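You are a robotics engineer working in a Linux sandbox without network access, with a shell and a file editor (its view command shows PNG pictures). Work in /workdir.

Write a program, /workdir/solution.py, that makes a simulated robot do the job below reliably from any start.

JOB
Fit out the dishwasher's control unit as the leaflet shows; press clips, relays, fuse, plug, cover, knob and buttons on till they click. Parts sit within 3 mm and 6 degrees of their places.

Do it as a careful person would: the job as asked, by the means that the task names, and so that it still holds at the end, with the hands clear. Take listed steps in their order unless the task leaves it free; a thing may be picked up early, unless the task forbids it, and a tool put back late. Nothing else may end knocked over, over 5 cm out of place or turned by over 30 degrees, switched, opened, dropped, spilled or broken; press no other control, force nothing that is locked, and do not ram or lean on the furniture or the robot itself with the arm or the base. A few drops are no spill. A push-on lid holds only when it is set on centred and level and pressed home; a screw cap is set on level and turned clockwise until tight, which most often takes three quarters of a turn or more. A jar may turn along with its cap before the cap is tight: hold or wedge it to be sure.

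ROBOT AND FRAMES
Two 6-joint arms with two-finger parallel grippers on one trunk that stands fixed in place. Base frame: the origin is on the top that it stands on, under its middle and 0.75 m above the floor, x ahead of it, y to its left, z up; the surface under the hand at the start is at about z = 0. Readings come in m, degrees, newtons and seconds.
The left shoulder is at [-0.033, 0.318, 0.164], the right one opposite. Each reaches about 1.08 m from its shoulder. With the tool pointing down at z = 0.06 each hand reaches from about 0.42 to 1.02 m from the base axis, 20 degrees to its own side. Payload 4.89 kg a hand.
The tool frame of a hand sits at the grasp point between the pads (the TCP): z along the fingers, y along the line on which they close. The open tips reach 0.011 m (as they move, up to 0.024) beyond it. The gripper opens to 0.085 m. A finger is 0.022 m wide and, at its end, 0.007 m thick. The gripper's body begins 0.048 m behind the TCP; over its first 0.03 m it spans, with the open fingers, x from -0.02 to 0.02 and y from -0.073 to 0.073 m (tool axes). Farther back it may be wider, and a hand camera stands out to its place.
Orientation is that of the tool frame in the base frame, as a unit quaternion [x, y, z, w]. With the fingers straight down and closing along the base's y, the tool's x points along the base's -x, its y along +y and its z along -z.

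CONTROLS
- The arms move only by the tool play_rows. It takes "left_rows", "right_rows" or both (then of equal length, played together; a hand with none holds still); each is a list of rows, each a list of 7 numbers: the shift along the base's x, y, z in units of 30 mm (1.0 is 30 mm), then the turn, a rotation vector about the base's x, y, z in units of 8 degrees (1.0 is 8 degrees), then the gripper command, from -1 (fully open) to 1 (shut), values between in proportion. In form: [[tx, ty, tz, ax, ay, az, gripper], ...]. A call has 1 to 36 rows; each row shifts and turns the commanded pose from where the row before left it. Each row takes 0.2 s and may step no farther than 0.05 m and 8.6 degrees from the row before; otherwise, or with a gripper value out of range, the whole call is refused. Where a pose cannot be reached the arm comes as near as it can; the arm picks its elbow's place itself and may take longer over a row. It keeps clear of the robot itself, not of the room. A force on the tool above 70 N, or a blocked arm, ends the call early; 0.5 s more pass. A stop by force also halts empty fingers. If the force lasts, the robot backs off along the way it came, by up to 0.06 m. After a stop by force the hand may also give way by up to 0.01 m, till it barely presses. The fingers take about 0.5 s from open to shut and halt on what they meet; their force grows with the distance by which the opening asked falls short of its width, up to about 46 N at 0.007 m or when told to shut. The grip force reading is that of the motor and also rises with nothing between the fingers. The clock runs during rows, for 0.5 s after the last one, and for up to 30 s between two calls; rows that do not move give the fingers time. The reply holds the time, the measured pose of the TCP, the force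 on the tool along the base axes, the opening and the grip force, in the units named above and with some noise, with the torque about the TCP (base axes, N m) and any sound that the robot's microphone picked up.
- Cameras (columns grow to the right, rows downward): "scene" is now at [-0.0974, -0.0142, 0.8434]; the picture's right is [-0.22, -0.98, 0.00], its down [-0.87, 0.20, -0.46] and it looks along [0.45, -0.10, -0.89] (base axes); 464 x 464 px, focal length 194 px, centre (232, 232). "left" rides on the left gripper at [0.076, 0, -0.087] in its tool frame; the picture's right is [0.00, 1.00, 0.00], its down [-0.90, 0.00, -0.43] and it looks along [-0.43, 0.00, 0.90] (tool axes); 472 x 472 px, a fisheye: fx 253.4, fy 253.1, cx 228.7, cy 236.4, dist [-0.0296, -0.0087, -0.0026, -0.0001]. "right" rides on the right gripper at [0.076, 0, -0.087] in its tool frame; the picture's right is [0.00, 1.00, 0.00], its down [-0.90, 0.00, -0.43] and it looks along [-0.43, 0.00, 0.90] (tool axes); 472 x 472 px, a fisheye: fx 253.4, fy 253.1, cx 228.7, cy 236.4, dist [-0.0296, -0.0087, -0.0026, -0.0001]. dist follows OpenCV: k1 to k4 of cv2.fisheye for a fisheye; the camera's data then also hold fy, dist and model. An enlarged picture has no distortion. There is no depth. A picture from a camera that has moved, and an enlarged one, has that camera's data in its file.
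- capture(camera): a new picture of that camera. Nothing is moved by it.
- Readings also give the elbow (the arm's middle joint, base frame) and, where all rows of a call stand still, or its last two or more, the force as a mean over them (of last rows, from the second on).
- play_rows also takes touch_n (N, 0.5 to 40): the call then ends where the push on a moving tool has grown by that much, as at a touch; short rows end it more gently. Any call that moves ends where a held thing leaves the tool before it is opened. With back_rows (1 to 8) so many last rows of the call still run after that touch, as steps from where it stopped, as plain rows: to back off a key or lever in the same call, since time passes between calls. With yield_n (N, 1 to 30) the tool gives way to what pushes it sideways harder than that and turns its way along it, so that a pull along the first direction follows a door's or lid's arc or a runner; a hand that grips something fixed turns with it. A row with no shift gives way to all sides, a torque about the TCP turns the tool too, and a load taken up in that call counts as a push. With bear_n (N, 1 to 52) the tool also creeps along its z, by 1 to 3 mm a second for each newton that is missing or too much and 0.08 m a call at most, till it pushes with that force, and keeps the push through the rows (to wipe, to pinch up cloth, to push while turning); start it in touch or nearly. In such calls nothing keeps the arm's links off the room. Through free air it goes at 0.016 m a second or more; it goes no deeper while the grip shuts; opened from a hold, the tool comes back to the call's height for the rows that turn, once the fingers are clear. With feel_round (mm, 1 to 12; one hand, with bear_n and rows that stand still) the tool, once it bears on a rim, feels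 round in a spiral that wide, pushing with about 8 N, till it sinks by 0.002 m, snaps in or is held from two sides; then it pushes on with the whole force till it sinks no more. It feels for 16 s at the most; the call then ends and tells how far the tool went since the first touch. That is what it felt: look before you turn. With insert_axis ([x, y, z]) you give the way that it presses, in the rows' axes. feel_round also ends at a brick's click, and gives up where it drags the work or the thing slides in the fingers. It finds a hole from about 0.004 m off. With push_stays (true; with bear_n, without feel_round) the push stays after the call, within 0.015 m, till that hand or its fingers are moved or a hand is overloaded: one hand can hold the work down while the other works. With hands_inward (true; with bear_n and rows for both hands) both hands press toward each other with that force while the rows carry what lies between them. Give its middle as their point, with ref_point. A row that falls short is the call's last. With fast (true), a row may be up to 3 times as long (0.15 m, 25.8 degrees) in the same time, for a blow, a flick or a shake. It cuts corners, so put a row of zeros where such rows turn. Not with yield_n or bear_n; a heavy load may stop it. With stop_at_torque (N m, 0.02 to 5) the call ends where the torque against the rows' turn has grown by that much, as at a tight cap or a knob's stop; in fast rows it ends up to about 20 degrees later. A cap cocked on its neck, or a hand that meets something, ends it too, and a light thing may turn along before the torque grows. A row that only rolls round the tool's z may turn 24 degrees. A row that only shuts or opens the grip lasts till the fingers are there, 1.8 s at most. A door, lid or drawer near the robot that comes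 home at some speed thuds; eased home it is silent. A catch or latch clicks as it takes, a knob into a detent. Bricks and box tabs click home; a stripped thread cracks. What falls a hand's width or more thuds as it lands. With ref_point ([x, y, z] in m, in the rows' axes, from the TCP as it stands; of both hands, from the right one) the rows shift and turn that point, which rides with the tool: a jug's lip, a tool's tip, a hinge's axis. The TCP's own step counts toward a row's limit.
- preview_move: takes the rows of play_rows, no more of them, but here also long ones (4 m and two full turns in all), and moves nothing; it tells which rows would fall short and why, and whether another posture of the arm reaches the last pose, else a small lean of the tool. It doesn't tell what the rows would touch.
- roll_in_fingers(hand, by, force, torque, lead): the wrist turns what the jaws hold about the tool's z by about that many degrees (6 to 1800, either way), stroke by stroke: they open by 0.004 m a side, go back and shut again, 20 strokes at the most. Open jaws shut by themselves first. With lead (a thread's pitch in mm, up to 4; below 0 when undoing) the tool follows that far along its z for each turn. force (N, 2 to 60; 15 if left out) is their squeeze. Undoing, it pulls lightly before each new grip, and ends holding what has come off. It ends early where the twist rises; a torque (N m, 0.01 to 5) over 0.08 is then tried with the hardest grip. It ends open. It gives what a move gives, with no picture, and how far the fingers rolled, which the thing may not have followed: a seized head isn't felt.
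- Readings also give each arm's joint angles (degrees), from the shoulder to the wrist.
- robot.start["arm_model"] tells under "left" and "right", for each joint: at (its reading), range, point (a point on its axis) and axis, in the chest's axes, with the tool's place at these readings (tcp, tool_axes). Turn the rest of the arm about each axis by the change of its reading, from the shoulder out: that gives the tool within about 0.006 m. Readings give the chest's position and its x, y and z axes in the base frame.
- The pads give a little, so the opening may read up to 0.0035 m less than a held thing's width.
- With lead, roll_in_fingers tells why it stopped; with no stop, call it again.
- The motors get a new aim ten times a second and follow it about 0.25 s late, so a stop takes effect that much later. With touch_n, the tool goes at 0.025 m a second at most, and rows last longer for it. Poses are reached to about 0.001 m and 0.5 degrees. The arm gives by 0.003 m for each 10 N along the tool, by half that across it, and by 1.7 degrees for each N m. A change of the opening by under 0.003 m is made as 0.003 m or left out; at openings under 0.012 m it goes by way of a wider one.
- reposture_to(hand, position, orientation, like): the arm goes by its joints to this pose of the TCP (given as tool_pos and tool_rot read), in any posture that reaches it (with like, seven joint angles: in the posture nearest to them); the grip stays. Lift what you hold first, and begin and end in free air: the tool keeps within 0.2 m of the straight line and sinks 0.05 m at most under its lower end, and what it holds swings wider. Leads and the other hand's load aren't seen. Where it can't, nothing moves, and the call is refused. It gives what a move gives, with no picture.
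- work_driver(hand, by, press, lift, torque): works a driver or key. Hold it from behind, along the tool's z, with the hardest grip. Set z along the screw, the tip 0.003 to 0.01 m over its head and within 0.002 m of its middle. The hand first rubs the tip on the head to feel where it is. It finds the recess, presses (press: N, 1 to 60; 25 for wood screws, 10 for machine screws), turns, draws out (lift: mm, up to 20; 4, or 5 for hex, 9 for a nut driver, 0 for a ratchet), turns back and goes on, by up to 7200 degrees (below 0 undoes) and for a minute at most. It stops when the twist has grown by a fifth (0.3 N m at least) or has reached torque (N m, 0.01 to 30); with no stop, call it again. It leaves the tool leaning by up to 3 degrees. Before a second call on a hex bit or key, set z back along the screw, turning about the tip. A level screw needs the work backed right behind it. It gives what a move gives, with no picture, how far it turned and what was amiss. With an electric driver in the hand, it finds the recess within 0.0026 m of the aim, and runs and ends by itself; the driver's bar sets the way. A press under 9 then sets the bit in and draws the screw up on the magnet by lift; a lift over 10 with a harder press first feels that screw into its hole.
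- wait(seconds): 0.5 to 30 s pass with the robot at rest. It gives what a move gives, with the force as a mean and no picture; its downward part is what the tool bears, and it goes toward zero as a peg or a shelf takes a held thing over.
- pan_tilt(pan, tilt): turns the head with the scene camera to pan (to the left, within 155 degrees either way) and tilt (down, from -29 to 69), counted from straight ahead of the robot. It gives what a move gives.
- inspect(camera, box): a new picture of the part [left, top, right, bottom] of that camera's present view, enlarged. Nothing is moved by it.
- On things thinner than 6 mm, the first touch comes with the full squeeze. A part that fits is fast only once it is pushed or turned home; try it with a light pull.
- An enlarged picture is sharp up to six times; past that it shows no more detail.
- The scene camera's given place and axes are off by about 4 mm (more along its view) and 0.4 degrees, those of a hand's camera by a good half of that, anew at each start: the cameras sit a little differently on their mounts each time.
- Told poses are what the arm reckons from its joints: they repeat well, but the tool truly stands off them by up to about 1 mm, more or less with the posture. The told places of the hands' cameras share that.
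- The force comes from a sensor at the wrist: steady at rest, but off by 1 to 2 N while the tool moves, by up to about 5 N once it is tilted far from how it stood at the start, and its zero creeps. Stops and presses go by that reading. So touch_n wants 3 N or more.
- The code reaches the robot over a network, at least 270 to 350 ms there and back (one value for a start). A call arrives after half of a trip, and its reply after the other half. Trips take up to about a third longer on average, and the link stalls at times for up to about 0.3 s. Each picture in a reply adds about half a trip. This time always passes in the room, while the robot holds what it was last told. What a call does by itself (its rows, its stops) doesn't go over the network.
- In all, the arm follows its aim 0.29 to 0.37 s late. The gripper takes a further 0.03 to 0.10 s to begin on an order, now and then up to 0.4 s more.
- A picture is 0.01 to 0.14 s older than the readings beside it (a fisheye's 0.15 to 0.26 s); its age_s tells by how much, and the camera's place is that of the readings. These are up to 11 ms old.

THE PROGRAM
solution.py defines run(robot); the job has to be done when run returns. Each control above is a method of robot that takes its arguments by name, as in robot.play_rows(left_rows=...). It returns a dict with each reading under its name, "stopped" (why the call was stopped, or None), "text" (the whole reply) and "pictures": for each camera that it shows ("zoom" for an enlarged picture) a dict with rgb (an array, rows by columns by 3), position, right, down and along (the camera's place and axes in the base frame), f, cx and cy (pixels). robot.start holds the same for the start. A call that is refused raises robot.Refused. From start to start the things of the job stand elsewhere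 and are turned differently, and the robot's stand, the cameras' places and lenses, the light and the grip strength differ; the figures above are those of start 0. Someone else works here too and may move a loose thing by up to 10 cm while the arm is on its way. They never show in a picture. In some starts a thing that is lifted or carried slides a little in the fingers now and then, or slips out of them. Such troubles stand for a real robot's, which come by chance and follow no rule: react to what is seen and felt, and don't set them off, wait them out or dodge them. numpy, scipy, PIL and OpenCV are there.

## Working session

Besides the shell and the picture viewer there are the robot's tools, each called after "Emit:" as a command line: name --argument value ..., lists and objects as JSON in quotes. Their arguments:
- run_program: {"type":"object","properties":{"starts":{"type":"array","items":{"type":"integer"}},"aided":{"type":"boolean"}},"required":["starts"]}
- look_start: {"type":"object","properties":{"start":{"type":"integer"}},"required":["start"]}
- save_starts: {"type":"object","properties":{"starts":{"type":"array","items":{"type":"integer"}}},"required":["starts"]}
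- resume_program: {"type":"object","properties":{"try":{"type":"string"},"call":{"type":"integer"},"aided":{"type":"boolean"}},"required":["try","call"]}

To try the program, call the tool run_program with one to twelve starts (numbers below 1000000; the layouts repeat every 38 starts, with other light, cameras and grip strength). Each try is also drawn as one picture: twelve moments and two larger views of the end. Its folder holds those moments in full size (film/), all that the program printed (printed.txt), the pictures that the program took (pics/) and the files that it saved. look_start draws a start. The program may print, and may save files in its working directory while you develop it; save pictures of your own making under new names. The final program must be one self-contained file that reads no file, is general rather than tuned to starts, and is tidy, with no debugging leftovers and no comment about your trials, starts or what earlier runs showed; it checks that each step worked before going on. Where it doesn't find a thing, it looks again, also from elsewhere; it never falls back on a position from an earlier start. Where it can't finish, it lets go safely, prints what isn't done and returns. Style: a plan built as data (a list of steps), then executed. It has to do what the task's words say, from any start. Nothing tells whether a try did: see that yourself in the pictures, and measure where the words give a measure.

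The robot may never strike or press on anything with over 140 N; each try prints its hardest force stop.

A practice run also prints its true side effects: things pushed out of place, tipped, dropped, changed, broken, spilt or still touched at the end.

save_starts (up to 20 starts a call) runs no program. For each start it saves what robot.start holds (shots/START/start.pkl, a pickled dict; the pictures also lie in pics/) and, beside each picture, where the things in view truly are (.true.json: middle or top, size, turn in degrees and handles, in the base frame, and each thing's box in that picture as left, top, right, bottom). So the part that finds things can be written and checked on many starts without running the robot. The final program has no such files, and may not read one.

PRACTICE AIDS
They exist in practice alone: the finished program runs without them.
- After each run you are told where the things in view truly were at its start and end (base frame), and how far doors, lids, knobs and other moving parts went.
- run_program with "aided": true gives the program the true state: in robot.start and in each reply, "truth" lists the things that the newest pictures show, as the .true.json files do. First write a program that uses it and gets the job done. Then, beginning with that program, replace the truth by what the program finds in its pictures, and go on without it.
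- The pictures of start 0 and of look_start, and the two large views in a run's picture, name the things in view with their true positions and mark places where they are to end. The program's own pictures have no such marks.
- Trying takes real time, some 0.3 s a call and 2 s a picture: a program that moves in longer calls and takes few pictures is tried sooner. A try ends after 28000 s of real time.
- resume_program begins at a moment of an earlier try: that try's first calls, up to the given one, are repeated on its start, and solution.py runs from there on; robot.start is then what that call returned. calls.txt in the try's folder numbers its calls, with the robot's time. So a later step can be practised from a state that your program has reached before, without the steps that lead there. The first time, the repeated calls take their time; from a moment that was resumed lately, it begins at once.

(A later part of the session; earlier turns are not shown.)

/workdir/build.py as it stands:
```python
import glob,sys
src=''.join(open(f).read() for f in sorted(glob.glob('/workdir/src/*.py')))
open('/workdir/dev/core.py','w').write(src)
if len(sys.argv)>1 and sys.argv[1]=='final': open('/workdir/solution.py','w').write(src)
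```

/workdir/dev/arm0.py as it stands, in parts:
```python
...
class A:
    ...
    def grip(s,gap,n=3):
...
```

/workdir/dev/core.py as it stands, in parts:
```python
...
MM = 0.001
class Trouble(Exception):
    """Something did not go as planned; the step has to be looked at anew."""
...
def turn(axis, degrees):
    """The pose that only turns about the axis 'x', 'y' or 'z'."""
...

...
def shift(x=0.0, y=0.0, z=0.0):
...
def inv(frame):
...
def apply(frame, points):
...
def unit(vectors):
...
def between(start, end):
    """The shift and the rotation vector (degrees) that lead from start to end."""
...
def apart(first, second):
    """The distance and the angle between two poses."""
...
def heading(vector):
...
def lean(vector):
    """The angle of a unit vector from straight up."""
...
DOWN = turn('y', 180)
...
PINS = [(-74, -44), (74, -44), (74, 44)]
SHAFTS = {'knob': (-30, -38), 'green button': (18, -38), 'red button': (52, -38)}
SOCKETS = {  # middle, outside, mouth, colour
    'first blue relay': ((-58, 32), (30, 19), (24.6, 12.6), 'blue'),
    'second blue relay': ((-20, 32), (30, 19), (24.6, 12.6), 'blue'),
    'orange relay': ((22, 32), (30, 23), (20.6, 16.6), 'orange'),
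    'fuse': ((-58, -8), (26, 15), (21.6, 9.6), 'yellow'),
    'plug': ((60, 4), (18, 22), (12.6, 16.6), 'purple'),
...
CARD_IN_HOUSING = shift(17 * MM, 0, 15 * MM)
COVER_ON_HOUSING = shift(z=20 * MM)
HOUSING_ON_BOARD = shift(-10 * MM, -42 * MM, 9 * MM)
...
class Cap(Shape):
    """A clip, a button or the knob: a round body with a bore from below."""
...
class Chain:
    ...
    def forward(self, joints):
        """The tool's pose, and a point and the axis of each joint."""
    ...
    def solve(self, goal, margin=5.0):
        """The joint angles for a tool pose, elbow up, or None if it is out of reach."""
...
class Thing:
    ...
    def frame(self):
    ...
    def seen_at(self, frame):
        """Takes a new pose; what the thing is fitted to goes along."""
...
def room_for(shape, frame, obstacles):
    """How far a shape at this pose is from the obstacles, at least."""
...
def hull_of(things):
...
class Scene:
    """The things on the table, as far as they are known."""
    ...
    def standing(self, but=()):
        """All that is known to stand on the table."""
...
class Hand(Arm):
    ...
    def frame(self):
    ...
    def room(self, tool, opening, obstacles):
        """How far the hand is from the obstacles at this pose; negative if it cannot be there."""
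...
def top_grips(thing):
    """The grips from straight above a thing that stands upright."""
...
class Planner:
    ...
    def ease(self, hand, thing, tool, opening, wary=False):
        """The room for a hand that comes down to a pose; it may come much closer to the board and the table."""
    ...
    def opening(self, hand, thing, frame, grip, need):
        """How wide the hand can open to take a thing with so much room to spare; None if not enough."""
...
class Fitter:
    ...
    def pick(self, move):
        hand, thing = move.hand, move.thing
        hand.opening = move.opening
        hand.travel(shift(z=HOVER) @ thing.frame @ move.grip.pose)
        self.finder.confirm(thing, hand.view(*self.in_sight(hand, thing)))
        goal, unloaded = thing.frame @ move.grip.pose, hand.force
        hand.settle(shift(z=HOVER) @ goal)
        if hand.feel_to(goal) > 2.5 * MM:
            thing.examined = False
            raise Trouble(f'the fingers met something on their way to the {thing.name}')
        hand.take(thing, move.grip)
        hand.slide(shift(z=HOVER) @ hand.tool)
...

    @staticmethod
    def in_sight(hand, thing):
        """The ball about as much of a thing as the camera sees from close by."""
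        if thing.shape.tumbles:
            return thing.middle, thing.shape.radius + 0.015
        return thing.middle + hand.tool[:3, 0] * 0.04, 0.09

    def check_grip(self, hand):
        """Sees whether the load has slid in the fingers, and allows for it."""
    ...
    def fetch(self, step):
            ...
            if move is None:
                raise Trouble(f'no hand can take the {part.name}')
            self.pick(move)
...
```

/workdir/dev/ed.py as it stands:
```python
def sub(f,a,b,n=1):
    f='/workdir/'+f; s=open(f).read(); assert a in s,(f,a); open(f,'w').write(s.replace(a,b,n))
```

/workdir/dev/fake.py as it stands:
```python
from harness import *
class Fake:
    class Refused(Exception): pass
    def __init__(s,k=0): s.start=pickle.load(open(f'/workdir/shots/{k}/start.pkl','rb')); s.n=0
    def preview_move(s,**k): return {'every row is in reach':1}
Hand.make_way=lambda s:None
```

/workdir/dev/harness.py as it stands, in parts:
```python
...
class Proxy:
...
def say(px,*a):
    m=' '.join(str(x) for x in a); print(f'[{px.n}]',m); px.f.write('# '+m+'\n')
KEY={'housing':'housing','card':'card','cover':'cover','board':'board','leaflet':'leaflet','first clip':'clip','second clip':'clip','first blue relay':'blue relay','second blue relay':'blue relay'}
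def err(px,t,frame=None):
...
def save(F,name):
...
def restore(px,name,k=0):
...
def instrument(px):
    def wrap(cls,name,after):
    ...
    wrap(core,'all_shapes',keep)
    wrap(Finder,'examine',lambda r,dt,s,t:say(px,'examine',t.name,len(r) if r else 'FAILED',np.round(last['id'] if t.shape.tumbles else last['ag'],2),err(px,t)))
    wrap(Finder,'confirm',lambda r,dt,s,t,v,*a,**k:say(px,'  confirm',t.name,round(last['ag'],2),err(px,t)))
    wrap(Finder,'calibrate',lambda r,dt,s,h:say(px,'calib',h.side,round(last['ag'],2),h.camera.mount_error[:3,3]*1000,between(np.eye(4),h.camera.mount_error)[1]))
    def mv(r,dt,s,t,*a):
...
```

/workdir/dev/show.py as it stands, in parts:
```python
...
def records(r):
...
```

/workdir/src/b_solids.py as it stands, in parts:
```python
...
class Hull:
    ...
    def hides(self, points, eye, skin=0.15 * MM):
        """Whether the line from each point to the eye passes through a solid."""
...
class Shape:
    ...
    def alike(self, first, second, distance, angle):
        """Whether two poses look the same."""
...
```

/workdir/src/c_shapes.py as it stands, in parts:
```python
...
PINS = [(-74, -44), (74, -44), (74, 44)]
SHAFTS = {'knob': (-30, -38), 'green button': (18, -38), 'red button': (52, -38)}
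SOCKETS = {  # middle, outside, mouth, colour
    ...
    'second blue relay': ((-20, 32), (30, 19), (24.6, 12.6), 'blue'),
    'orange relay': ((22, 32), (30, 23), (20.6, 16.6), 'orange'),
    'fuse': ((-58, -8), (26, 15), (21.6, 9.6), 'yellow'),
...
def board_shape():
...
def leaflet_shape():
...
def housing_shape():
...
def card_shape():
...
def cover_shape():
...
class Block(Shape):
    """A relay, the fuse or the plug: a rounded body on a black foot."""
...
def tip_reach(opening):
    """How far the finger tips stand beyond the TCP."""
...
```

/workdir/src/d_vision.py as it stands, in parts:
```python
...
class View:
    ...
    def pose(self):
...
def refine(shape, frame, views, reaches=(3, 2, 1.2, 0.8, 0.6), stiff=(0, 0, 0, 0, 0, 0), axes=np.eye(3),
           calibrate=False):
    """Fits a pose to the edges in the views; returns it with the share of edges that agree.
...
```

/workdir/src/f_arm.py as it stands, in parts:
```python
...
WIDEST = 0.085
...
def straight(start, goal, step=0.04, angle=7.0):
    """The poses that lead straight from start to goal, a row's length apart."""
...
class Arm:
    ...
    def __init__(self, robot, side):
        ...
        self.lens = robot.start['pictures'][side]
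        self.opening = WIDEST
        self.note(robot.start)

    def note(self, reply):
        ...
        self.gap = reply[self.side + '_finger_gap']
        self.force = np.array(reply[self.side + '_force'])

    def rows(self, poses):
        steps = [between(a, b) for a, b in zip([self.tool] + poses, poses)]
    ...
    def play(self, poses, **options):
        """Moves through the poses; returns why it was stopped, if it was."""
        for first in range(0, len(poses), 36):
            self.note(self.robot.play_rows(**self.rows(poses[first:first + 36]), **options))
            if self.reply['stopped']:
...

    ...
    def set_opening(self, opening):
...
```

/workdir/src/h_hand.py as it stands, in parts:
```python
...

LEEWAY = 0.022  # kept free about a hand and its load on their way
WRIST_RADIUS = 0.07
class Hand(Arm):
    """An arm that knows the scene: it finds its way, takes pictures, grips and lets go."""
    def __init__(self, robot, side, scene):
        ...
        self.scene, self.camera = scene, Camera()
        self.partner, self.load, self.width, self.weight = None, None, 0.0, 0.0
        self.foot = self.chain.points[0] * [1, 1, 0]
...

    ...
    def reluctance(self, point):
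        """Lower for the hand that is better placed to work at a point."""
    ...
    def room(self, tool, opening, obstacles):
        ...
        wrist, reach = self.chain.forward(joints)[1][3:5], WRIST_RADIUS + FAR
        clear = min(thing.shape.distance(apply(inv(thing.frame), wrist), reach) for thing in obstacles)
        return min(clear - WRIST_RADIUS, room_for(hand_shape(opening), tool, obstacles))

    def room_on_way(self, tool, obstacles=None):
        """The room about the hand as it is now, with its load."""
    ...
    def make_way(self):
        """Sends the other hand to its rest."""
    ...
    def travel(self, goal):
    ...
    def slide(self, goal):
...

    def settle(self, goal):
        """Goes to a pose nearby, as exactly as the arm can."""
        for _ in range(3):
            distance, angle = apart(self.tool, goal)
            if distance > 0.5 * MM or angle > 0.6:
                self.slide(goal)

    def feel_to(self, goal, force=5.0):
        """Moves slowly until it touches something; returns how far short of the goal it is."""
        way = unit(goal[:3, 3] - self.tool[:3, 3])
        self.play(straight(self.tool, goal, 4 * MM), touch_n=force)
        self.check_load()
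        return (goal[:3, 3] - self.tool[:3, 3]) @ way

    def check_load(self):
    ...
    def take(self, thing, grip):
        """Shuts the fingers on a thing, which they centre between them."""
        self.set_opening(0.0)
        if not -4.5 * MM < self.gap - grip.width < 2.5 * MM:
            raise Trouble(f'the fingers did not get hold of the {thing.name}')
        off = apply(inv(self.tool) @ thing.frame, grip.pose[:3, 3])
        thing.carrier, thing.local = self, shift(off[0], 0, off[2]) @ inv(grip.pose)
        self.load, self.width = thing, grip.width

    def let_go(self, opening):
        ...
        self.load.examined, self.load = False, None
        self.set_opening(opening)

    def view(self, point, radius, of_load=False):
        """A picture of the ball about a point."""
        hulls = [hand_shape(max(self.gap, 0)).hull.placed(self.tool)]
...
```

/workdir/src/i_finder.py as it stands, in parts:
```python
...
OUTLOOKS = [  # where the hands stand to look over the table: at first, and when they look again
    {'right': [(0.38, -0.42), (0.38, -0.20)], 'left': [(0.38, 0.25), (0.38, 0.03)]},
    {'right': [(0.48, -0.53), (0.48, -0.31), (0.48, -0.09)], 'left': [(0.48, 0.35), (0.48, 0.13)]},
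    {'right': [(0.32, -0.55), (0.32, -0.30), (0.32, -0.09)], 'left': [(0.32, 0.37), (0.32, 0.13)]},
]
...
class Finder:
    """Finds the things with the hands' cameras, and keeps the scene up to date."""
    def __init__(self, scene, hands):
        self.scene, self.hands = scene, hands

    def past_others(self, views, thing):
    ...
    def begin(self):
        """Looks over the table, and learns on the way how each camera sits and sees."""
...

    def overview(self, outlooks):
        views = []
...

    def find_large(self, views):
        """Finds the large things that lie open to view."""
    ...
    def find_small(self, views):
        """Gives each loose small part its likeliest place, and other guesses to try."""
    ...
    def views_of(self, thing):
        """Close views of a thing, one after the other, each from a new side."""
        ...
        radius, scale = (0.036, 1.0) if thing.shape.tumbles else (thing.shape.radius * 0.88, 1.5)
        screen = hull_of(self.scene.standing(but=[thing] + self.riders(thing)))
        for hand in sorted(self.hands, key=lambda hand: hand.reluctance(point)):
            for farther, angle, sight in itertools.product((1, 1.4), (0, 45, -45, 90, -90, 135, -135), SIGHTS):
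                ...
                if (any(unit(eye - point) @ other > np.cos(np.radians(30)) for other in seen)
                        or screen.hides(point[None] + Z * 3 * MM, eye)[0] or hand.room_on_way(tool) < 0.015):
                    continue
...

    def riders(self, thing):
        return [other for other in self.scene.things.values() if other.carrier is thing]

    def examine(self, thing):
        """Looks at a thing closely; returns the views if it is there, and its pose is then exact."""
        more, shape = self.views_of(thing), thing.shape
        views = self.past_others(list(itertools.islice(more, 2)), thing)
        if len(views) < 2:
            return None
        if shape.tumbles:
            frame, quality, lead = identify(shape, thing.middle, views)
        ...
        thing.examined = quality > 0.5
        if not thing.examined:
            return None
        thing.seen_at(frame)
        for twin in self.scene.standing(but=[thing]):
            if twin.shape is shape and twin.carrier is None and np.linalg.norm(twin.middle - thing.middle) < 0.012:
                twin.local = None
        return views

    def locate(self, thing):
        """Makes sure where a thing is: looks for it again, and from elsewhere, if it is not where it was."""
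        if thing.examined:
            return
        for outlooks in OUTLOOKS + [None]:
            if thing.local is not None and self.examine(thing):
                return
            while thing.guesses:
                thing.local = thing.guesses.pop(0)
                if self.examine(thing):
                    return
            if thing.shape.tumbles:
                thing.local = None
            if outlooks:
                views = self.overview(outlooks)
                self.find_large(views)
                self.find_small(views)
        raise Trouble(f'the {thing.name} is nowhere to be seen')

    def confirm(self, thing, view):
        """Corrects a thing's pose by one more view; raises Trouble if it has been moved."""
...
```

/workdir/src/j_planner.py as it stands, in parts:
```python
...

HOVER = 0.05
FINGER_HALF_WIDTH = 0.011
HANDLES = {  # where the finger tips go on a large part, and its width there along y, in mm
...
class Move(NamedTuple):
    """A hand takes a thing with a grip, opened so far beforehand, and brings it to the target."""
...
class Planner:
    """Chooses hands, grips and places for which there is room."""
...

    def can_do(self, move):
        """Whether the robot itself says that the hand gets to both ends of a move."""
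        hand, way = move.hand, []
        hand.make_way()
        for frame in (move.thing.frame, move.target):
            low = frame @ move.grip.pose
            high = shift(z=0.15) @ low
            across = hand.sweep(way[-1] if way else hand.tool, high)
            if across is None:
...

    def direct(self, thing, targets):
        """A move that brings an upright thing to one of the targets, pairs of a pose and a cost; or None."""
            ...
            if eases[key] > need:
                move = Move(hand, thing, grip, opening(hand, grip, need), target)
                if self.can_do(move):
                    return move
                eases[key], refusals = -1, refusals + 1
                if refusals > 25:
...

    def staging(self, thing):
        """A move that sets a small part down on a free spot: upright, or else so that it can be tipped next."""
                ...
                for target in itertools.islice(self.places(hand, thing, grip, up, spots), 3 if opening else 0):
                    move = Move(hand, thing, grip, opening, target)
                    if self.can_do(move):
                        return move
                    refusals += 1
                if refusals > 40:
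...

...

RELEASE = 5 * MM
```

```bash
cd /workdir/dev && python -c "
from fake import *
F=restore(Fake(),'/workdir/runs/011_start0/s1.pkl'); R,L=F.hands; t=F.scene['first clip']; P=F.planner
rec=[r for r in __import__('show').records('011') if r['kind']=='identify'][0]; t.local=rec['res'][0]
R.tool=shift(.38,-.317,.101)@DOWN; L.tool=L.rest
print(R.chain.low,R.chain.high)
for g in top_grips(t)[:12]: print(round(heading((t.frame@g.pose)[:3,0])),P.opening(R,t,t.frame,g,.0025),round(P.ease(R,t,t.frame@g.pose,.022)*1000,1),[round(R.room(shift(z=z)@t.frame@g.pose,.022,F.scene.fixtures)*1000,1) for z in (0,.012,.03,.05)],R.chain.solve(shift(z=.15)@t.frame@g.pose))
print(R.chain.forward(R.chain.solve(t.frame@g.pose))[1])
"
```

```text
[-170.  -95.    2.  -66. -170. -175.] [170. 112. 164. 273. 170. 175.]
-33 None -5.3 [np.float64(0.4), np.float64(0.4), np.float64(6.4), np.float64(26.4)] [ -17.31  -30.01  135.65  106.31   90.12 -163.82]
-3 None 0.4 [np.float64(0.4), np.float64(0.4), np.float64(6.4), np.float64(26.4)] [-17.31 -30.01 135.65 106.31  90.12 166.18]
27 None -3.8 [np.float64(0.4), np.float64(0.4), np.float64(6.4), np.float64(26.4)] [-17.32 -30.01 135.65 106.31  90.12 136.17]
57 None -9.5 [np.float64(0.5), np.float64(0.5), np.float64(6.4), np.float64(26.4)] [-17.32 -30.   135.64 106.32  90.12 106.17]
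87 None -9.6 [np.float64(0.5), np.float64(0.5), np.float64(6.4), np.float64(26.4)] [-17.32 -30.   135.64 106.32  90.12  76.17]
117 None -9.8 [np.float64(0.5), np.float64(0.5), np.float64(6.4), np.float64(26.4)] [-17.31 -29.99 135.64 106.32  90.12  46.18]
147 None -5.3 [np.float64(0.5), np.float64(0.5), np.float64(6.4), np.float64(26.4)] [-17.31 -29.99 135.64 106.32  90.12  16.18]
177 None 0.5 [np.float64(0.5), np.float64(0.5), np.float64(6.4), np.float64(26.4)] [-17.3  -29.99 135.64 106.32  90.12 -13.81]
-153 None -3.8 [np.float64(0.5), np.float64(0.5), np.float64(6.4), np.float64(26.4)] [-17.3  -29.99 135.64 106.32  90.12 -43.81]
-123 None -9.5 [np.float64(0.5), np.float64(0.5), np.float64(6.4), np.float64(26.4)] [-17.3  -30.   135.64 106.32  90.12 -73.81]
-93 None -9.6 [np.float64(0.5), np.float64(0.5), np.float64(6.4), np.float64(26.4)] [ -17.3   -30.    135.64  106.32   90.12 -103.81]
-63 None -9.8 [np.float64(0.4), np.float64(0.4), np.float64(6.4), np.float64(26.4)] [ -17.3   -30.    135.65  106.32   90.12 -133.81]
[[ 0.06 -0.42  0.16]
 [ 0.1  -0.29  0.16]
 [-0.02 -0.39  0.58]
 [ 0.22 -0.46  0.28]
 [ 0.26 -0.34  0.28]
 [ 0.35 -0.37  0.18]]
```

```bash
cd /workdir && python - <<'EOF'
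import sys; sys.path.insert(0,'dev')
from ed import sub
f='src/h_hand.py'
sub(f,'''        clear = min(thing.shape.distance(apply(inv(thing.frame), wrist), reach) for thing in obstacles)
''','''        clear = min(thing.shape.distance(apply(inv(thing.frame), wrist), reach)
                    for thing in obstacles if thing not in self.scene.fixtures)
''')
sub(f,'''    def settle(self, goal):
        """Goes to a pose nearby, as exactly as the arm can."""
        for _ in range(3):
            distance, angle = apart(self.tool, goal)
            if distance > 0.5 * MM or angle > 0.6:
                self.slide(goal)

    def feel_to(self, goal, force=5.0):
        """Moves slowly until it touches something; returns how far short of the goal it is."""
        way = unit(goal[:3, 3] - self.tool[:3, 3])
        self.play(straight(self.tool, goal, 4 * MM), touch_n=force)
        self.check_load()
        return (goal[:3, 3] - self.tool[:3, 3]) @ way
''','''    def rise(self):
        self.slide(shift(z=HOVER) @ self.tool)

    def lower(self, goal, beyond=0.0, force=5.0, way=-Z):
        """Lines up with a pose and comes down to it slowly, till a touch; returns how far short of it it is."""
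        left = (goal[:3, 3] - self.tool[:3, 3]) @ way
        lined_up, end = pose(-way * min(0.03, left * 0.7)) @ goal, pose(way * beyond) @ goal
        self.play(straight(self.tool, lined_up, 4 * MM, 2) + straight(lined_up, end, 4 * MM), touch_n=float(force))
        self.check_load()
        return (goal[:3, 3] - self.tool[:3, 3]) @ way

    def press(self):
        """Presses along the fingers, harder and harder, till it clicks; returns whether it did."""
        for force in (12, 24, 36, 50):
            if not self.clicked:
                self.move([self.tool] * 4, bear_n=force)
        return self.clicked
''')
sub(f,"LEEWAY = 0.022","HOVER = 0.05\nLEEWAY = 0.022")
sub('src/j_planner.py',"HOVER = 0.05\n","RELEASE = 5 * MM  # how far the fingers open to leave a fitted part\n")
sub('src/j_planner.py',"\n\nRELEASE = 5 * MM\n","")
sub(f,"self.partner, self.load, self.width, self.weight = None, None, 0.0, 0.0","self.partner, self.load, self.taken_at, self.width, self.weight = None, None, None, 0.0, 0.0")
sub(f,'''        """Shuts the fingers on a thing, which they centre between them."""
        self.set_opening(0.0)
''','''        """Shuts the fingers on a thing, which they centre between them, and lifts it."""
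        unloaded = self.force
        self.set_opening(0.0)
''')
sub(f,'''            raise Trouble(f'the fingers did not get hold''','''            self.set_opening(max(self.gap, grip.width) + 8 * MM)
            raise Trouble(f'the fingers did not get hold''')
sub(f,'''        self.load, self.width = thing, grip.width
''','''        self.load, self.taken_at, self.width = thing, self.tool, grip.width
        self.rise()
        self.weight = max(0.0, unloaded[2] - self.force[2])
''')
sub(f,'''        self.set_opening(opening)

    def view''','''        self.set_opening(opening)
        self.rise()

    def view''')
f='src/f_arm.py'
sub(f,"self.opening = WIDEST\n","self.opening, self.clicked = WIDEST, False\n")
sub(f,'''        self.force = np.array(reply[self.side + '_force'])
''','''        self.force = np.array(reply[self.side + '_force'])
        self.clicked = self.clicked or any(sound in str(reply.get('heard')) for sound in ('snap', 'click'))
''')
f='src/i_finder.py'
sub(f,'''        screen = hull_of(self.scene.standing(but=[thing] + self.riders(thing)))
''','''        screen = hull_of(self.scene.standing(but=[thing]) if thing.shape.tumbles else [])
''')
sub(f,"screen.hides(point[None] + Z * 3 * MM, eye)[0]","screen.hides(point[None] + Z * radius / 3, eye)[0]")
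sub(f,'''    def riders(self, thing):
        return [other for other in self.scene.things.values() if other.carrier is thing]

''','')
sub(f,'''        """Makes sure where a thing is: looks for it again, and from elsewhere, if it is not where it was."""
        if thing.examined:
            return
        for outlooks in OUTLOOKS + [None]:
            if thing.local is not None and self.examine(thing):
                return
            while thing.guesses:
                thing.local = thing.guesses.pop(0)
                if self.examine(thing):
                    return
''','''        """Makes sure where a thing is: looks for it again, and from elsewhere, if it is not where it was."""
        for outlooks in OUTLOOKS + [None]:
            if thing.local is not None and (thing.examined or self.examine(thing)):
                return
            while thing.guesses:
                thing.local = thing.guesses.pop(0)
                if self.examine(thing):
                    return
''')
sub(f,'''        """Looks at a thing closely; returns the views if it is there, and its pose is then exact."""
        more, shape = self.views_of(thing), thing.shape
        views = self.past_others(list(itertools.islice(more, 2)), thing)
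        if len(views) < 2:
            return None
''','''        """Looks at a thing closely; returns whether it is there, and its pose is then exact."""
        more, shape = self.views_of(thing), thing.shape
        views = self.latest = self.past_others(list(itertools.islice(more, 2)), thing)
        if len(views) < 2:
            return False
''')
sub(f,'''        if not thing.examined:
            return None
''','''        if not thing.examined:
            return False
''')
sub(f,'''                twin.local = None
        return views
''','''                twin.local = None
        return True
''')
sub(f,"self.scene, self.hands = scene, hands\n","self.scene, self.hands, self.latest = scene, hands, []\n")
open('/workdir/'+f,'a').write('''
    def glimpse(self, thing):
        """Takes a thing's pose from the latest close views, if they show it about where it should be."""
        frame, agree = refine(thing.shape, thing.frame, self.past_others(self.latest, thing), (2.5, 2, 1.2, 0.8, 0.6))
        if agree > 0.5 and thing.shape.alike(frame, thing.frame, 2 * MM, 5):
            thing.seen_at(frame)
            thing.examined = True
''')
sub('dev/harness.py',"len(r) if r else 'FAILED'","len(s.latest) if r else 'FAILED'")
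sub('dev/harness.py',"    wrap(Finder,'calibrate'","    wrap(Finder,'glimpse',lambda r,dt,s,t:say(px,'  glimpse',t.name,t.examined,round(last['ag'],2),err(px,t)))\n    wrap(Hand,'lower',lambda r,dt,s,*a,**k:say(px,'  short %.1f'%(r*1e3)))\n    wrap(Hand,'press',lambda r,dt,s,*a,**k:say(px,'  pressed',r,s.force))\n    wrap(Finder,'calibrate'")
f='src/j_planner.py'
sub(f,'''    def can_do(self, move):
        """Whether the robot itself says that the hand gets to both ends of a move."""
        hand, way = move.hand, []
        hand.make_way()
        for frame in (move.thing.frame, move.target):
            low = frame @ move.grip.pose
            high = shift(z=0.15) @ low
''','''    @staticmethod
    def can_do(hand, *tools):
        """Whether the robot itself says that the hand gets down to these poses, one after the other."""
        way = []
        hand.make_way()
        for low in tools:
            high = shift(z=0.1) @ low
''')
sub(f,'''                move = Move(hand, thing, grip, opening(hand, grip, need), target)
                if self.can_do(move):
                    return move
''','''                if self.can_do(hand, thing.frame @ grip.pose, tool):
                    return Move(hand, thing, grip, opening(hand, grip, need), target)
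''')
sub(f,'''                    move = Move(hand, thing, grip, opening, target)
                    if self.can_do(move):
                        return move
''','''                    if self.can_do(hand, thing.frame @ grip.pose, target @ grip.pose):
                        return Move(hand, thing, grip, opening, target)
''')
sub(f,'''    def staging(self, thing):''','''    def poke(self, thing):
        """A hand, and the pose at which its shut fingers touch the middle of a thing's top."""
        top = thing.frame @ shift(z=thing.shape.corners[:, 2].max()) @ DOWN @ shift(z=-tip_reach(0))
        for hand in sorted(self.hands, key=lambda hand: hand.reluctance(thing.middle)):
            tools = sorted((top @ turn('z', angle) for angle in range(0, 360, 30)), key=lambda t: apart(t, hand.tool)[1])
            for need, tool in itertools.product((5 * MM, MM), tools):
                if self.ease(hand, thing, shift(z=-2 * MM) @ tool, 0) > need and self.can_do(hand, tool):
                    return hand, tool
        raise Trouble(f'no hand can press on the {thing.name}')

    def staging(self, thing):''')
EOF
cat > src/k_job.py <<'EOF'


# --------------------------------------------------------------------- job

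def all_shapes():
    blue, clip = Block((28, 17, 28), (22, 10), 'blue'), Cap(15, 14, 'white')
    return {'board': board_shape(), 'leaflet': leaflet_shape(), 'housing': housing_shape(), 'card': card_shape(),
            'cover': cover_shape(), 'first clip': clip, 'second clip': clip,
            'first blue relay': blue, 'second blue relay': blue,
            'orange relay': Block((28, 21, 31), (18, 14), 'orange'), 'fuse': Block((24, 13, 25), (19, 7), 'yellow'),
            'plug': Block((16, 20, 24), (10, 14), 'purple'), 'knob': Cap(32, 20, 'grey'),
            'green button': Cap(18, 15, 'green'), 'red button': Cap(18, 15, 'red')}


class Step(NamedTuple):
    """An action of the Fitter brings a part to its seat on a base."""
    action: str
    part: str
    base: str
    seat: np.ndarray


def seat_at(x, y, z):
    return shift(x * MM, y * MM, z * MM)


PLAN = [
    Step('place', 'housing', 'board', HOUSING_ON_BOARD),
    Step('lay_in', 'card', 'housing', CARD_IN_HOUSING),
    Step('click_on', 'first clip', 'card', seat_at(*PINS[0], 2.6)),
    Step('click_on', 'second clip', 'card', seat_at(*PINS[2], 2.6)),
    *[Step('click_on', name, 'card', seat_at(*socket[0], 3.6)) for name, socket in SOCKETS.items()],
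    Step('click_on', 'cover', 'housing', COVER_ON_HOUSING),
    *[Step('click_on', name, 'cover', seat_at(x + 17, y, 39)) for name, (x, y) in SHAFTS.items()],
]
ATTEMPTS = 8


class Fitter:
    """Carries out the steps; each action returns whether its step is done."""

    def __init__(self, robot):
        self.scene = Scene(all_shapes())
        self.hands = right, left = [Hand(robot, side, self.scene) for side in ('right', 'left')]
        right.partner, left.partner = left, right
        self.finder, self.planner = Finder(self.scene, self.hands), Planner(self.scene, self.hands)

    def carry_out(self, step):
        for _ in range(ATTEMPTS):
            try:
                if getattr(self, step.action)(step):
                    return True
            except Trouble as trouble:
                print(f'{step.part}: {trouble}')
                self.recover()
        return False

    def place(self, step):
        """Sets the housing level on the board, near its place, with room about it."""
        housing = self.scene[step.part]
        self.finder.locate(housing)
        place = self.scene[step.base].frame @ step.seat
        distance, angle = apart(housing.frame, place)
        if distance < 0.035 and angle < 4 and lean(housing.frame[:3, 2]) < 1.2:
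            return True
        others = self.scene.standing(but=[housing, self.scene.board])
        for part in others:
            if part.shape.tumbles and room_for(housing.shape, place, [part]) < 0.022:
                self.stage(part)
        targets = [place @ shift(x, y) for x in (0, 0.01, 0.02, -0.015) for y in (0, -0.012)]
        rooms = [room_for(housing.shape, target, others) for target in targets]
        move = self.planner.direct(housing, [(target, 100 * max(0, 0.03 - room) + 20 * apart(target, place)[0])
                                             for target, room in zip(targets, rooms) if room > 5 * MM])
        if move is None:
            raise Trouble('no hand can move the housing')
        self.pick(move)
        self.put_down(move)
        return False

    def lay_in(self, step):
        self.look_at(step)
        if not self.sits(step):
            self.insert(step)
        return self.check(step)

    def click_on(self, step):
        self.look_at(step)
        clicked = not self.sits(step, proud=4.5 * MM) and self.insert(step)
        if not clicked:
            self.look_at(step)
            if self.sits(step, proud=4.5 * MM):
                self.press_on(self.scene[step.part])
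        return self.check(step)

    def top_of_unit(self):
        """The large part of the unit that lies open to view."""
        housing = self.scene['housing']
        return next(self.scene[name] for name in ('cover', 'card', 'housing') if self.scene[name].root is housing)

    def look_at(self, step):
        part = self.scene[step.part]
        while not (self.top_of_unit().examined and part.examined):
            self.finder.locate(self.top_of_unit())
            self.finder.locate(part)

    def sits(self, step, proud=1.5 * MM):
        """Whether a part was last seen at its seat, or at most so much above it."""
        part = self.scene[step.part]
        seat = self.scene[step.base].frame @ step.seat
        above = np.clip((inv(seat) @ part.frame)[2, 3], 0, proud)
        print('   offset', np.round((inv(seat) @ part.frame)[:3, 3] * 1000, 1))
        return part.shape.alike(part.frame, seat @ shift(z=above), 2.2 * MM, 5)

    def check(self, step):
        """Looks whether a part sits; from then on it belongs to the unit."""
        part, top = self.scene[step.part], self.top_of_unit()
        if part.shape.tumbles and not part.examined:
            top.examined = False
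            self.finder.locate(top)
            self.finder.glimpse(part)
        self.finder.locate(part)
        if not self.sits(step):
            top.examined = part.examined = False
            return False
        seen, base = part.frame, self.scene[step.base]
        part.carrier, part.local = base, step.seat
        if not part.shape.tumbles:
            part.seen_at(seen)
        return True

    def stage(self, part):
        """Sets a small part down on a free spot, upright if it can."""
        self.finder.locate(part)
        self.look_around(part)
        move = self.planner.staging(part)
        if move is None:
            raise Trouble(f'no hand can take the {part.name}')
        self.pick(move)
        self.put_down(move)

    def look_around(self, part):
        """Looks closely at the loose small parts next to a part."""
        for other in self.scene.standing(but=[part]):
            near = other.shape.tumbles and np.linalg.norm(other.middle - part.middle) < 0.055
            if near and other.carrier is None and not other.examined and not self.finder.examine(other):
                other.local = None

    def fetch(self, step):
        """Takes a part, after setting it upright if need be, so that it can go to its seat."""
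        part = self.scene[step.part]
        keyed = not part.shape.tumbles
        turns = [0] if keyed else range(0, 360, 30 if part.shape.is_round else 180)
        for _ in range(6):
            self.look_at(step)
            self.look_around(part)
            seat = self.scene[step.base].frame @ step.seat
            move = self.planner.direct(part, [(seat @ turn('z', angle) @ shift(z=short * MM), short / 4)
                                              for angle in turns for short in ((0, 4) if part.shape.is_round else (0,))])
            if move is not None:
                self.pick(move)
                return move
            if keyed:
                break
            self.stage(part)
        raise Trouble(f'no hand can bring the {part.name} to its seat')

    def pick(self, move):
        hand, thing = move.hand, move.thing
        hand.opening = move.opening
        hand.travel(shift(z=HOVER) @ thing.frame @ move.grip.pose)
        self.finder.confirm(thing, hand.view(*self.in_sight(hand, thing)))
        thing.examined = False
        if hand.lower(thing.frame @ move.grip.pose) > 2.5 * MM:
            raise Trouble(f'the fingers met something on their way to the {thing.name}')
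        hand.take(thing, move.grip)

    @staticmethod
    def in_sight(hand, thing):
        """The ball about as much of a thing as the camera sees from close by."""
        if thing.shape.tumbles:
            return thing.middle, thing.shape.radius + 0.015
        return thing.middle + hand.tool[:3, 0] * 0.05, 0.085

    def bring_over(self, hand, target):
        """Carries the load over a target, sees whether it has slid in the fingers and allows for that."""
        load = hand.load
        hand.travel(shift(z=HOVER) @ target @ inv(load.local))
        view = hand.view(*self.in_sight(hand, load), of_load=True)
        frame, agree = refine(load.shape, load.frame, [view], (4, 3, 2, 1.2, 0.8, 0.6),
                              stiff=(0.02, 0.03, 0.01, 0.03, 0, 0.03), axes=hand.tool[:3, :3])
        print('   grip', np.round(between(load.frame, frame)[0] @ hand.tool[:3, :3] * 1000, 1),
              np.round(between(load.frame, frame)[1] @ hand.tool[:3, :3], 1), round(agree, 2))
        if agree > 0.45 and not load.shape.alike(frame, load.frame, 1.2 * MM, 2 if load.shape.tumbles else 0.7):
            load.seen_at(frame)

    def put_down(self, move):
        hand = move.hand
        self.bring_over(hand, move.target)
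        if hand.lower(move.target @ inv(move.thing.local), beyond=4 * MM, force=4 + hand.weight) > 8 * MM:
            self.finder.survey(OUTLOOKS[0])
            raise Trouble('something is in the way')
        hand.let_go(move.grip.width + 14 * MM)

    def insert(self, step):
        """Fetches a part and sets it into its seat; returns whether it has clicked."""
        move = self.fetch(step)
        hand, part, top = move.hand, move.thing, self.top_of_unit()
        target = inv(top.frame) @ move.target
        all_the_way = (inv(self.scene[step.base].frame @ step.seat) @ move.target)[2, 3] < MM
        self.bring_over(hand, move.target)
        if part.shape.tumbles:
            self.finder.confirm(top, hand.view(move.target[:3, 3], 0.06))
        elif step.action == 'lay_in':
            self.finder.confirm(top, hand.view(top.middle + hand.tool[:3, 0] * 0.07, 0.08))
        goal, hand.clicked = top.frame @ target @ inv(part.local), False
        short = hand.lower(goal, beyond=2 * MM * all_the_way, force=5 + hand.weight, way=-top.frame[:3, 2])
        if short > 16 * MM:
            top.examined = False
            raise Trouble(f'the {part.name} met something on its way to its seat')
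        if short > 4 * MM and not hand.clicked:
            hand.play([hand.tool] * 3, bear_n=12, feel_round=4)
            print('   felt', hand.reply['stopped'], round((hand.tool[2, 3] - goal[2, 3]) * 1000, 1))
        if step.action == 'click_on' and all_the_way:
            hand.press()
        print('   depth', round((hand.tool[2, 3] - goal[2, 3]) * 1000, 1))
        hand.let_go(move.grip.width + RELEASE)
        part.local = top.frame @ target @ shift(z=0 if all_the_way else -3 * MM)
        return hand.clicked

    def press_on(self, part):
        """Presses a part home with the tips of the shut fingers."""
        hand, tool = self.planner.poke(part)
        hand.opening, hand.clicked, part.examined = 0.0, False, False
        hand.travel(shift(z=HOVER) @ tool)
        if abs(hand.lower(tool, beyond=5 * MM, way=tool[:3, 2])) < 4 * MM:
            hand.press()
        hand.rise()

    def recover(self):
        """Lifts the hands clear, and puts what they hold back where it was taken."""
        for hand in self.hands:
            if hand.room_on_way(hand.tool) < 0.01:
                hand.play(straight(hand.tool, shift(z=HOVER) @ hand.tool, 0.01))
            if hand.load is not None:
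                try:
                    hand.travel(shift(z=HOVER) @ hand.taken_at)
                    hand.lower(hand.taken_at, beyond=3 * MM, force=4 + hand.weight)
                    hand.let_go(hand.width + 8 * MM)
                except Trouble as trouble:
                    print(trouble)


def run(robot):
    fitter = Fitter(robot)
    fitter.finder.begin()
    for number, step in enumerate(PLAN):
        if not fitter.carry_out(step):
            print('not done:', ', '.join(step.part for step in PLAN[number:]))
            break
    else:
        print('the control unit is fitted out')
    for hand in fitter.hands:
        hand.make_way()
EOF
python - <<'EOF'
import sys; sys.path.insert(0,'/workdir/dev')
from ed import sub
f='src/i_finder.py'
sub(f,'''                views = self.overview(outlooks)
                self.find_large(views)
                self.find_small(views)
''','''                self.survey(outlooks)
''')
sub(f,'''    def overview(self, outlooks):''','''    def survey(self, outlooks):
        views = self.overview(outlooks)
        self.find_large(views)
        self.find_small(views)

    def overview(self, outlooks):''')
open('/workdir/dev/harness.py','a').write('''
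def main(robot,state=None,first=0,last=99):
    px=Proxy(robot); instrument(px)
    if state: F=restore(px,state)
    else:
        F=Fitter(px); F.finder.begin(); save(F,'s0.pkl'); say(px,'SAVED s0')
    for i,st in list(enumerate(PLAN))[first:last]:
        ok=F.carry_out(st); save(F,f's{i+1}.pkl'); say(px,'STEP',st.part,ok,f'saved s{i+1}')
        if not ok: break
    for h in F.hands: h.make_way()
    return F
''')
EOF
python build.py && cat > solution.py <<'EOF'
import sys; sys.path.insert(0,'/workdir/dev')
from harness import *
def run(robot): main(robot,'/workdir/runs/010_start0/s0.pkl')
EOF
```

```text
(no output)
```

Emit:
resume_program --try "010_start0" --call 66 --aided true

```text
start 0: the program crashed; ended at 208 s after 58 calls; force stops 0; side effects: none; picture: runs/012_start0/film.png
truly, at the start (base frame, m): control housing middle [0.268, -0.12, 0.028], turned -90.0 degrees; circuit card middle [0.263, 0.145, 0.044], turned 93.0 degrees; white clip middle [0.356, -0.372, 0.016], turned 59.0 degrees; white clip middle [0.434, -0.37, 0.007], turned -37.0 degrees; blue relay middle [0.413, 0.189, 0.018], turned 73.0 degrees; blue relay middle [0.469, -0.082, 0.009], turned -68.0 degrees; orange relay middle [0.452, -0.188, 0.011], turned 105.0 degrees; fuse middle [0.471, -0.008, 0.007], turned 65.0 degrees; coding plug middle [0.385, -0.128, 0.023], turned -90.0 degrees; control cover middle [0.268, -0.375, 0.036], turned -90.0 degrees; program knob middle [0.385, -0.21, 0.019], turned -90.0 degrees; green button middle [0.385, -0.28, 0.017], turned -90.0 degrees; red button middle [0.452, -0.312, 0.008], turned -47.0 degrees; teal napkin middle [0.42, -0.605, 0.019], its own corners [[0.491, -0.613, 0.002], [0.465, -0.687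, 0.001], [0.424, -0.636, 0.049], [0.442, -0.522, 0.001]], 26% lying open; control unit leaflet middle [0.62, -0.128, 0.133], turned -88.0 degrees; control unit parts board middle [0.31, -0.13, 0.009], turned -90.0 degrees
truly, at the end (base frame, m): control housing middle [0.268, -0.12, 0.028], turned -90.0 degrees; circuit card middle [0.268, -0.136, 0.051], turned -90.0 degrees; white clip middle [0.224, -0.063, 0.035], turned 70.0 degrees; white clip middle [0.434, -0.37, 0.007], turned -37.0 degrees; blue relay middle [0.413, 0.189, 0.018], turned 73.0 degrees; blue relay middle [0.469, -0.082, 0.009], turned -68.0 degrees; orange relay middle [0.452, -0.188, 0.011], turned 105.0 degrees; fuse middle [0.471, -0.008, 0.007], turned 65.0 degrees; coding plug middle [0.385, -0.128, 0.023], turned -90.0 degrees; control cover middle [0.268, -0.375, 0.036], turned -90.0 degrees; program knob middle [0.385, -0.21, 0.019], turned -90.0 degrees; green button middle [0.385, -0.28, 0.017], turned -90.0 degrees; control unit parts board middle [0.31, -0.13, 0.009], turned -90.0 degrees; green shorts middle [0.502, 0.379, 0.031], its own corners (two of the hem, then the upper outer ends) [[0.542, 0.425, 0.001], [0.436, 0.406, 0.001], [0.424, 0.394, 0.034], [0.499, 0.484, 0.002]], the middle of its top edge [0.422, 0.344, 0.057], 22% lying open; control unit leaflet middle [0.62, -0.128, 0.133], turned -88.0 degrees
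] lean0/0 yaw-90/-90.0
[54]   short 4.0
   depth 4.0
Traceback (most recent call last):
  File "solution.py", line 3, in run
    def run(robot): main(robot,'/workdir/runs/010_start0/s0.pkl')
                    ~~~~^^^^^^^^^^^^^^^^^^^^^^^^^^^^^^^^^^^^^^^^^
  File "/workdir/dev/harness.py", line 96, in main
    ok=F.carry_out(st); save(F,f's{i+1}.pkl'); say(px,'STEP',st.part,ok,f'saved s{i+1}')
  File "/workdir/dev/core.py", line 1521, in carry_out
    if getattr(self, step.action)(step):
       ~~~~~~~~~~~~~~~~~~~~~~~~~~^^^^^^
  File "/workdir/dev/core.py", line 1560, in click_on
    self.look_at(step)
    ~~~~~~~~~~~~^^^^^^
  File "/workdir/dev/core.py", line 1574, in look_at
    self.finder.locate(part)
    ~~~~~~~~~~~~~~~~~~^^^^^^
  File "/workdir/dev/core.py", line 1260, in locate
    if thing.local is not None and (thing.examined or self.examine(thing)):
                                                      ~~~~~~~~~~~~^^^^^^^
  File "/workdir/dev/harness.py", line 56, in w
    t=time.process_time(); r=fn(*a,**k); after(r,time.process_time()-t,*a,**k); return r
                             ~~^^^^^^^^
  File "/workdir/dev/core.py", line 1238, in examine
    views = self.latest = self.past_others(list(itertools.islice(more, 2)), thing)
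                                           ~~~~^^^^^^^^^^^^^^^^^^^^^^^^^^^
  File "/workdir/dev/core.py", line 1229, in views_of
    hand.travel(tool)
    ~~~~~~~~~~~^^^^^^
  File "/workdir/dev/core.py", line 1021, in travel
    self.go(goal)
    ~~~~~~~^^^^^^
  File "/workdir/dev/core.py", line 1027, in go
    self.move(way + [goal] * 2)
    ~~~~~~~~~^^^^^^^^^^^^^^^^^^
  File "/workdir/dev/core.py", line 1031, in move
    stopped = self.play(poses, **options)
  File "/workdir/dev/core.py", line 797, in play
    self.note(self.robot.play_rows(**self.rows(poses[first:first + 36]), **options))
              ~~~~~~~~~~~~~~~~~~~~^^^^^^^^^^^^^^^^^^^^^^^^^^^^^^^^^^^^^^^^^^^^^^^^^
  File "/workdir/dev/harness.py", line 16, in call
    try: r=fn(**k)
           ~~^^^^^
Refused: row 2 steps farther than a row can; nothing moved
```

```bash
cd /workdir && wc -l dev/core.py; cat > dev/tr.sh <<'EOF'
#!/bin/bash
# tr.sh run from to : compact trace
grep -v ' inspect ' /workdir/runs/$1*/trace.txt | sed -e 's/stopped in row \([0-9]*\) ([a-z]* hand): the force on the tool changed by as much as was asked.*got/TOUCH r\1/' -e "s/{'stopp.*//" | awk -v a=${2:-0} -v b=${3:-99999} '{if($1+0>0)n=$1+0; if(n>=a&&n<=b)print}' | cut -c1-${4:-230}
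EOF
chmod +x dev/tr.sh; dev/tr.sh 012 17; grep -E "grip|offset|felt|depth" runs/012*/printed.txt
```

```text
1733 dev/core.py
17 t133.1 l n20  p[266.8, 139.6, 102.8] f[-0.6, -0.1, 0.6] g27.6  
#   confirm card 0.72 err[-1.0, 0.3, -0.8] lean0/0 yaw93/93.0
19 t137.4 l n14 {'touch_n': 5.0} p[267.1, 139.5, 51.5] f[0.1, 0.8, 0.9] g27.6  
#   short 0.1
20 t139.2 l n3  p[267.1, 139.6, 51.7] f[0.3, -0.2, 1.5] g14.0  
21 t141.2 l n5  p[267.0, 139.4, 101.1] f[-0.5, 0.4, -0.5] g14.0  
23 t149.4 l n34  p[262.1, -130.5, 107.5] f[0.0, 0.8, -1.0] g14.0  
#   confirm housing 1.01 err[-1.2, 0.9, 0.2] lean0/0 yaw-90/-90.0
26 t154.3 l n13 {'touch_n': 6.4} p[262.2, -129.9, 58.4] f[-1.1, 0.4, 0.9] g14.0 TOUCH r13"}
#   short -1.3
27 t156.1 l n3  p[262.2, -129.9, 58.3] f[-0.7, 0.5, 0.6] g19.2  
28 t158.1 l n5  p[262.2, -129.9, 109.4] f[0.1, -0.1, 0.4] g19.2  
30 t164.2 l n24  p[400.3, 609.6, 319.0] f[0.3, 0.3, 0.2] g19.2  
32 t168.7 r n16  p[363.0, -218.5, 222.4] f[-0.4, -0.3, -0.1] g85.2  
35 t172.5 r n10  p[267.0, -53.8, 222.6] f[-0.2, -0.2, -0.4] g85.2  
# examine card 2 0.8 err[-0.4, -0.8, -0.6] lean0/0 yaw-90/-90.0
# STEP card True saved s2
38 t177.6 r n16  p[445.8, -427.1, 101.7] f[0.0, 0.1, -0.1] g85.2  
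41 t181.0 r n8  p[380.9, -317.6, 100.5] f[0.0, -0.2, -0.3] g85.2  
# examine first clip 2 [0.85 0.85] err[-0.6, -0.2, -0.2] lean1/0 yaw-5/59.0
#   move r first clip w15 o29 lean 1>0 up0 to [224. -63.  30.] 0.8s
45 t186.3 r n6  p[355.7, -371.7, 85.7] f[-0.2, 0.0, 0.0] g29.2  
#   confirm first clip 0.94 err[-0.6, -0.3, -0.1] lean1/0 yaw-8/59.0
47 t190.4 r n13 {'touch_n': 5.0} p[355.5, -372.2, 36.2] f[-0.3, -0.4, 0.1] g29.2  
#   short 0.4
48 t192.2 r n3  p[355.4, -372.2, 36.1] f[-0.4, -0.4, 0.2] g14.8  
49 t194.2 r n5  p[355.5, -372.2, 86.0] f[-0.4, -0.6, -0.4] g14.8  
51 t198.4 r n14  p[222.9, -62.9, 107.8] f[0.0, 0.0, 0.0] g14.8  
#   confirm card 0.89 err[0.2, -0.9, -1.2] lean0/0 yaw-90/-90.0
54 t203.2 r n14 {'touch_n': 5.5} p[223.9, -62.4, 61.1] f[-0.6, -0.1, 0.5] g14.8 TOUCH r14"}
#   short 4.0
55 t205.0 r n3  p[224.0, -62.3, 61.2] f[0.0, 0.1, 0.3] g19.6  
56 t207.0 r n5  p[224.4, -62.4, 111.2] f[-0.1, -0.2, -0.2] g19.6  
58 play_rows REFUSED row 2 steps farther than a row can; nothing moved
   offset [-282.2   -6.1   -5.3]
   grip [ 0.1  0.2 -0.6] [-0. -0. -0.] 0.7
   depth -1.3
   offset [ 0.7  0.8 -0.8]
   offset [309.6 131.6 -17.2]
   grip [-0.3 -0.  -0.8] [-0.1 -0.7 -0. ] 0.93
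   depth 4.0
```

```bash
cd /workdir && python - <<'EOF'
import sys; sys.path.insert(0,'dev')
from ed import sub
sub('src/f_arm.py','''        for first in range(0, len(poses), 36):
''','''        poses = [step for start, end in zip([self.tool] + poses, poses) for step in straight(start, end, 0.045, 8)]
        for first in range(0, len(poses), 36):
''')
sub('src/k_job.py',"if short > 4 * MM and not hand.clicked:","if short > 2.5 * MM and not hand.clicked:")
sub('src/k_job.py',"print('   felt', hand.reply['stopped'],","print('   felt', hand.reply['text'].split('clock')[0],")
EOF
python build.py && cat > solution.py <<'EOF'
import sys; sys.path.insert(0,'/workdir/dev')
from harness import *
def run(robot): main(robot,'/workdir/runs/010_start0/s0.pkl')
EOF
```

```text
(no output)
```

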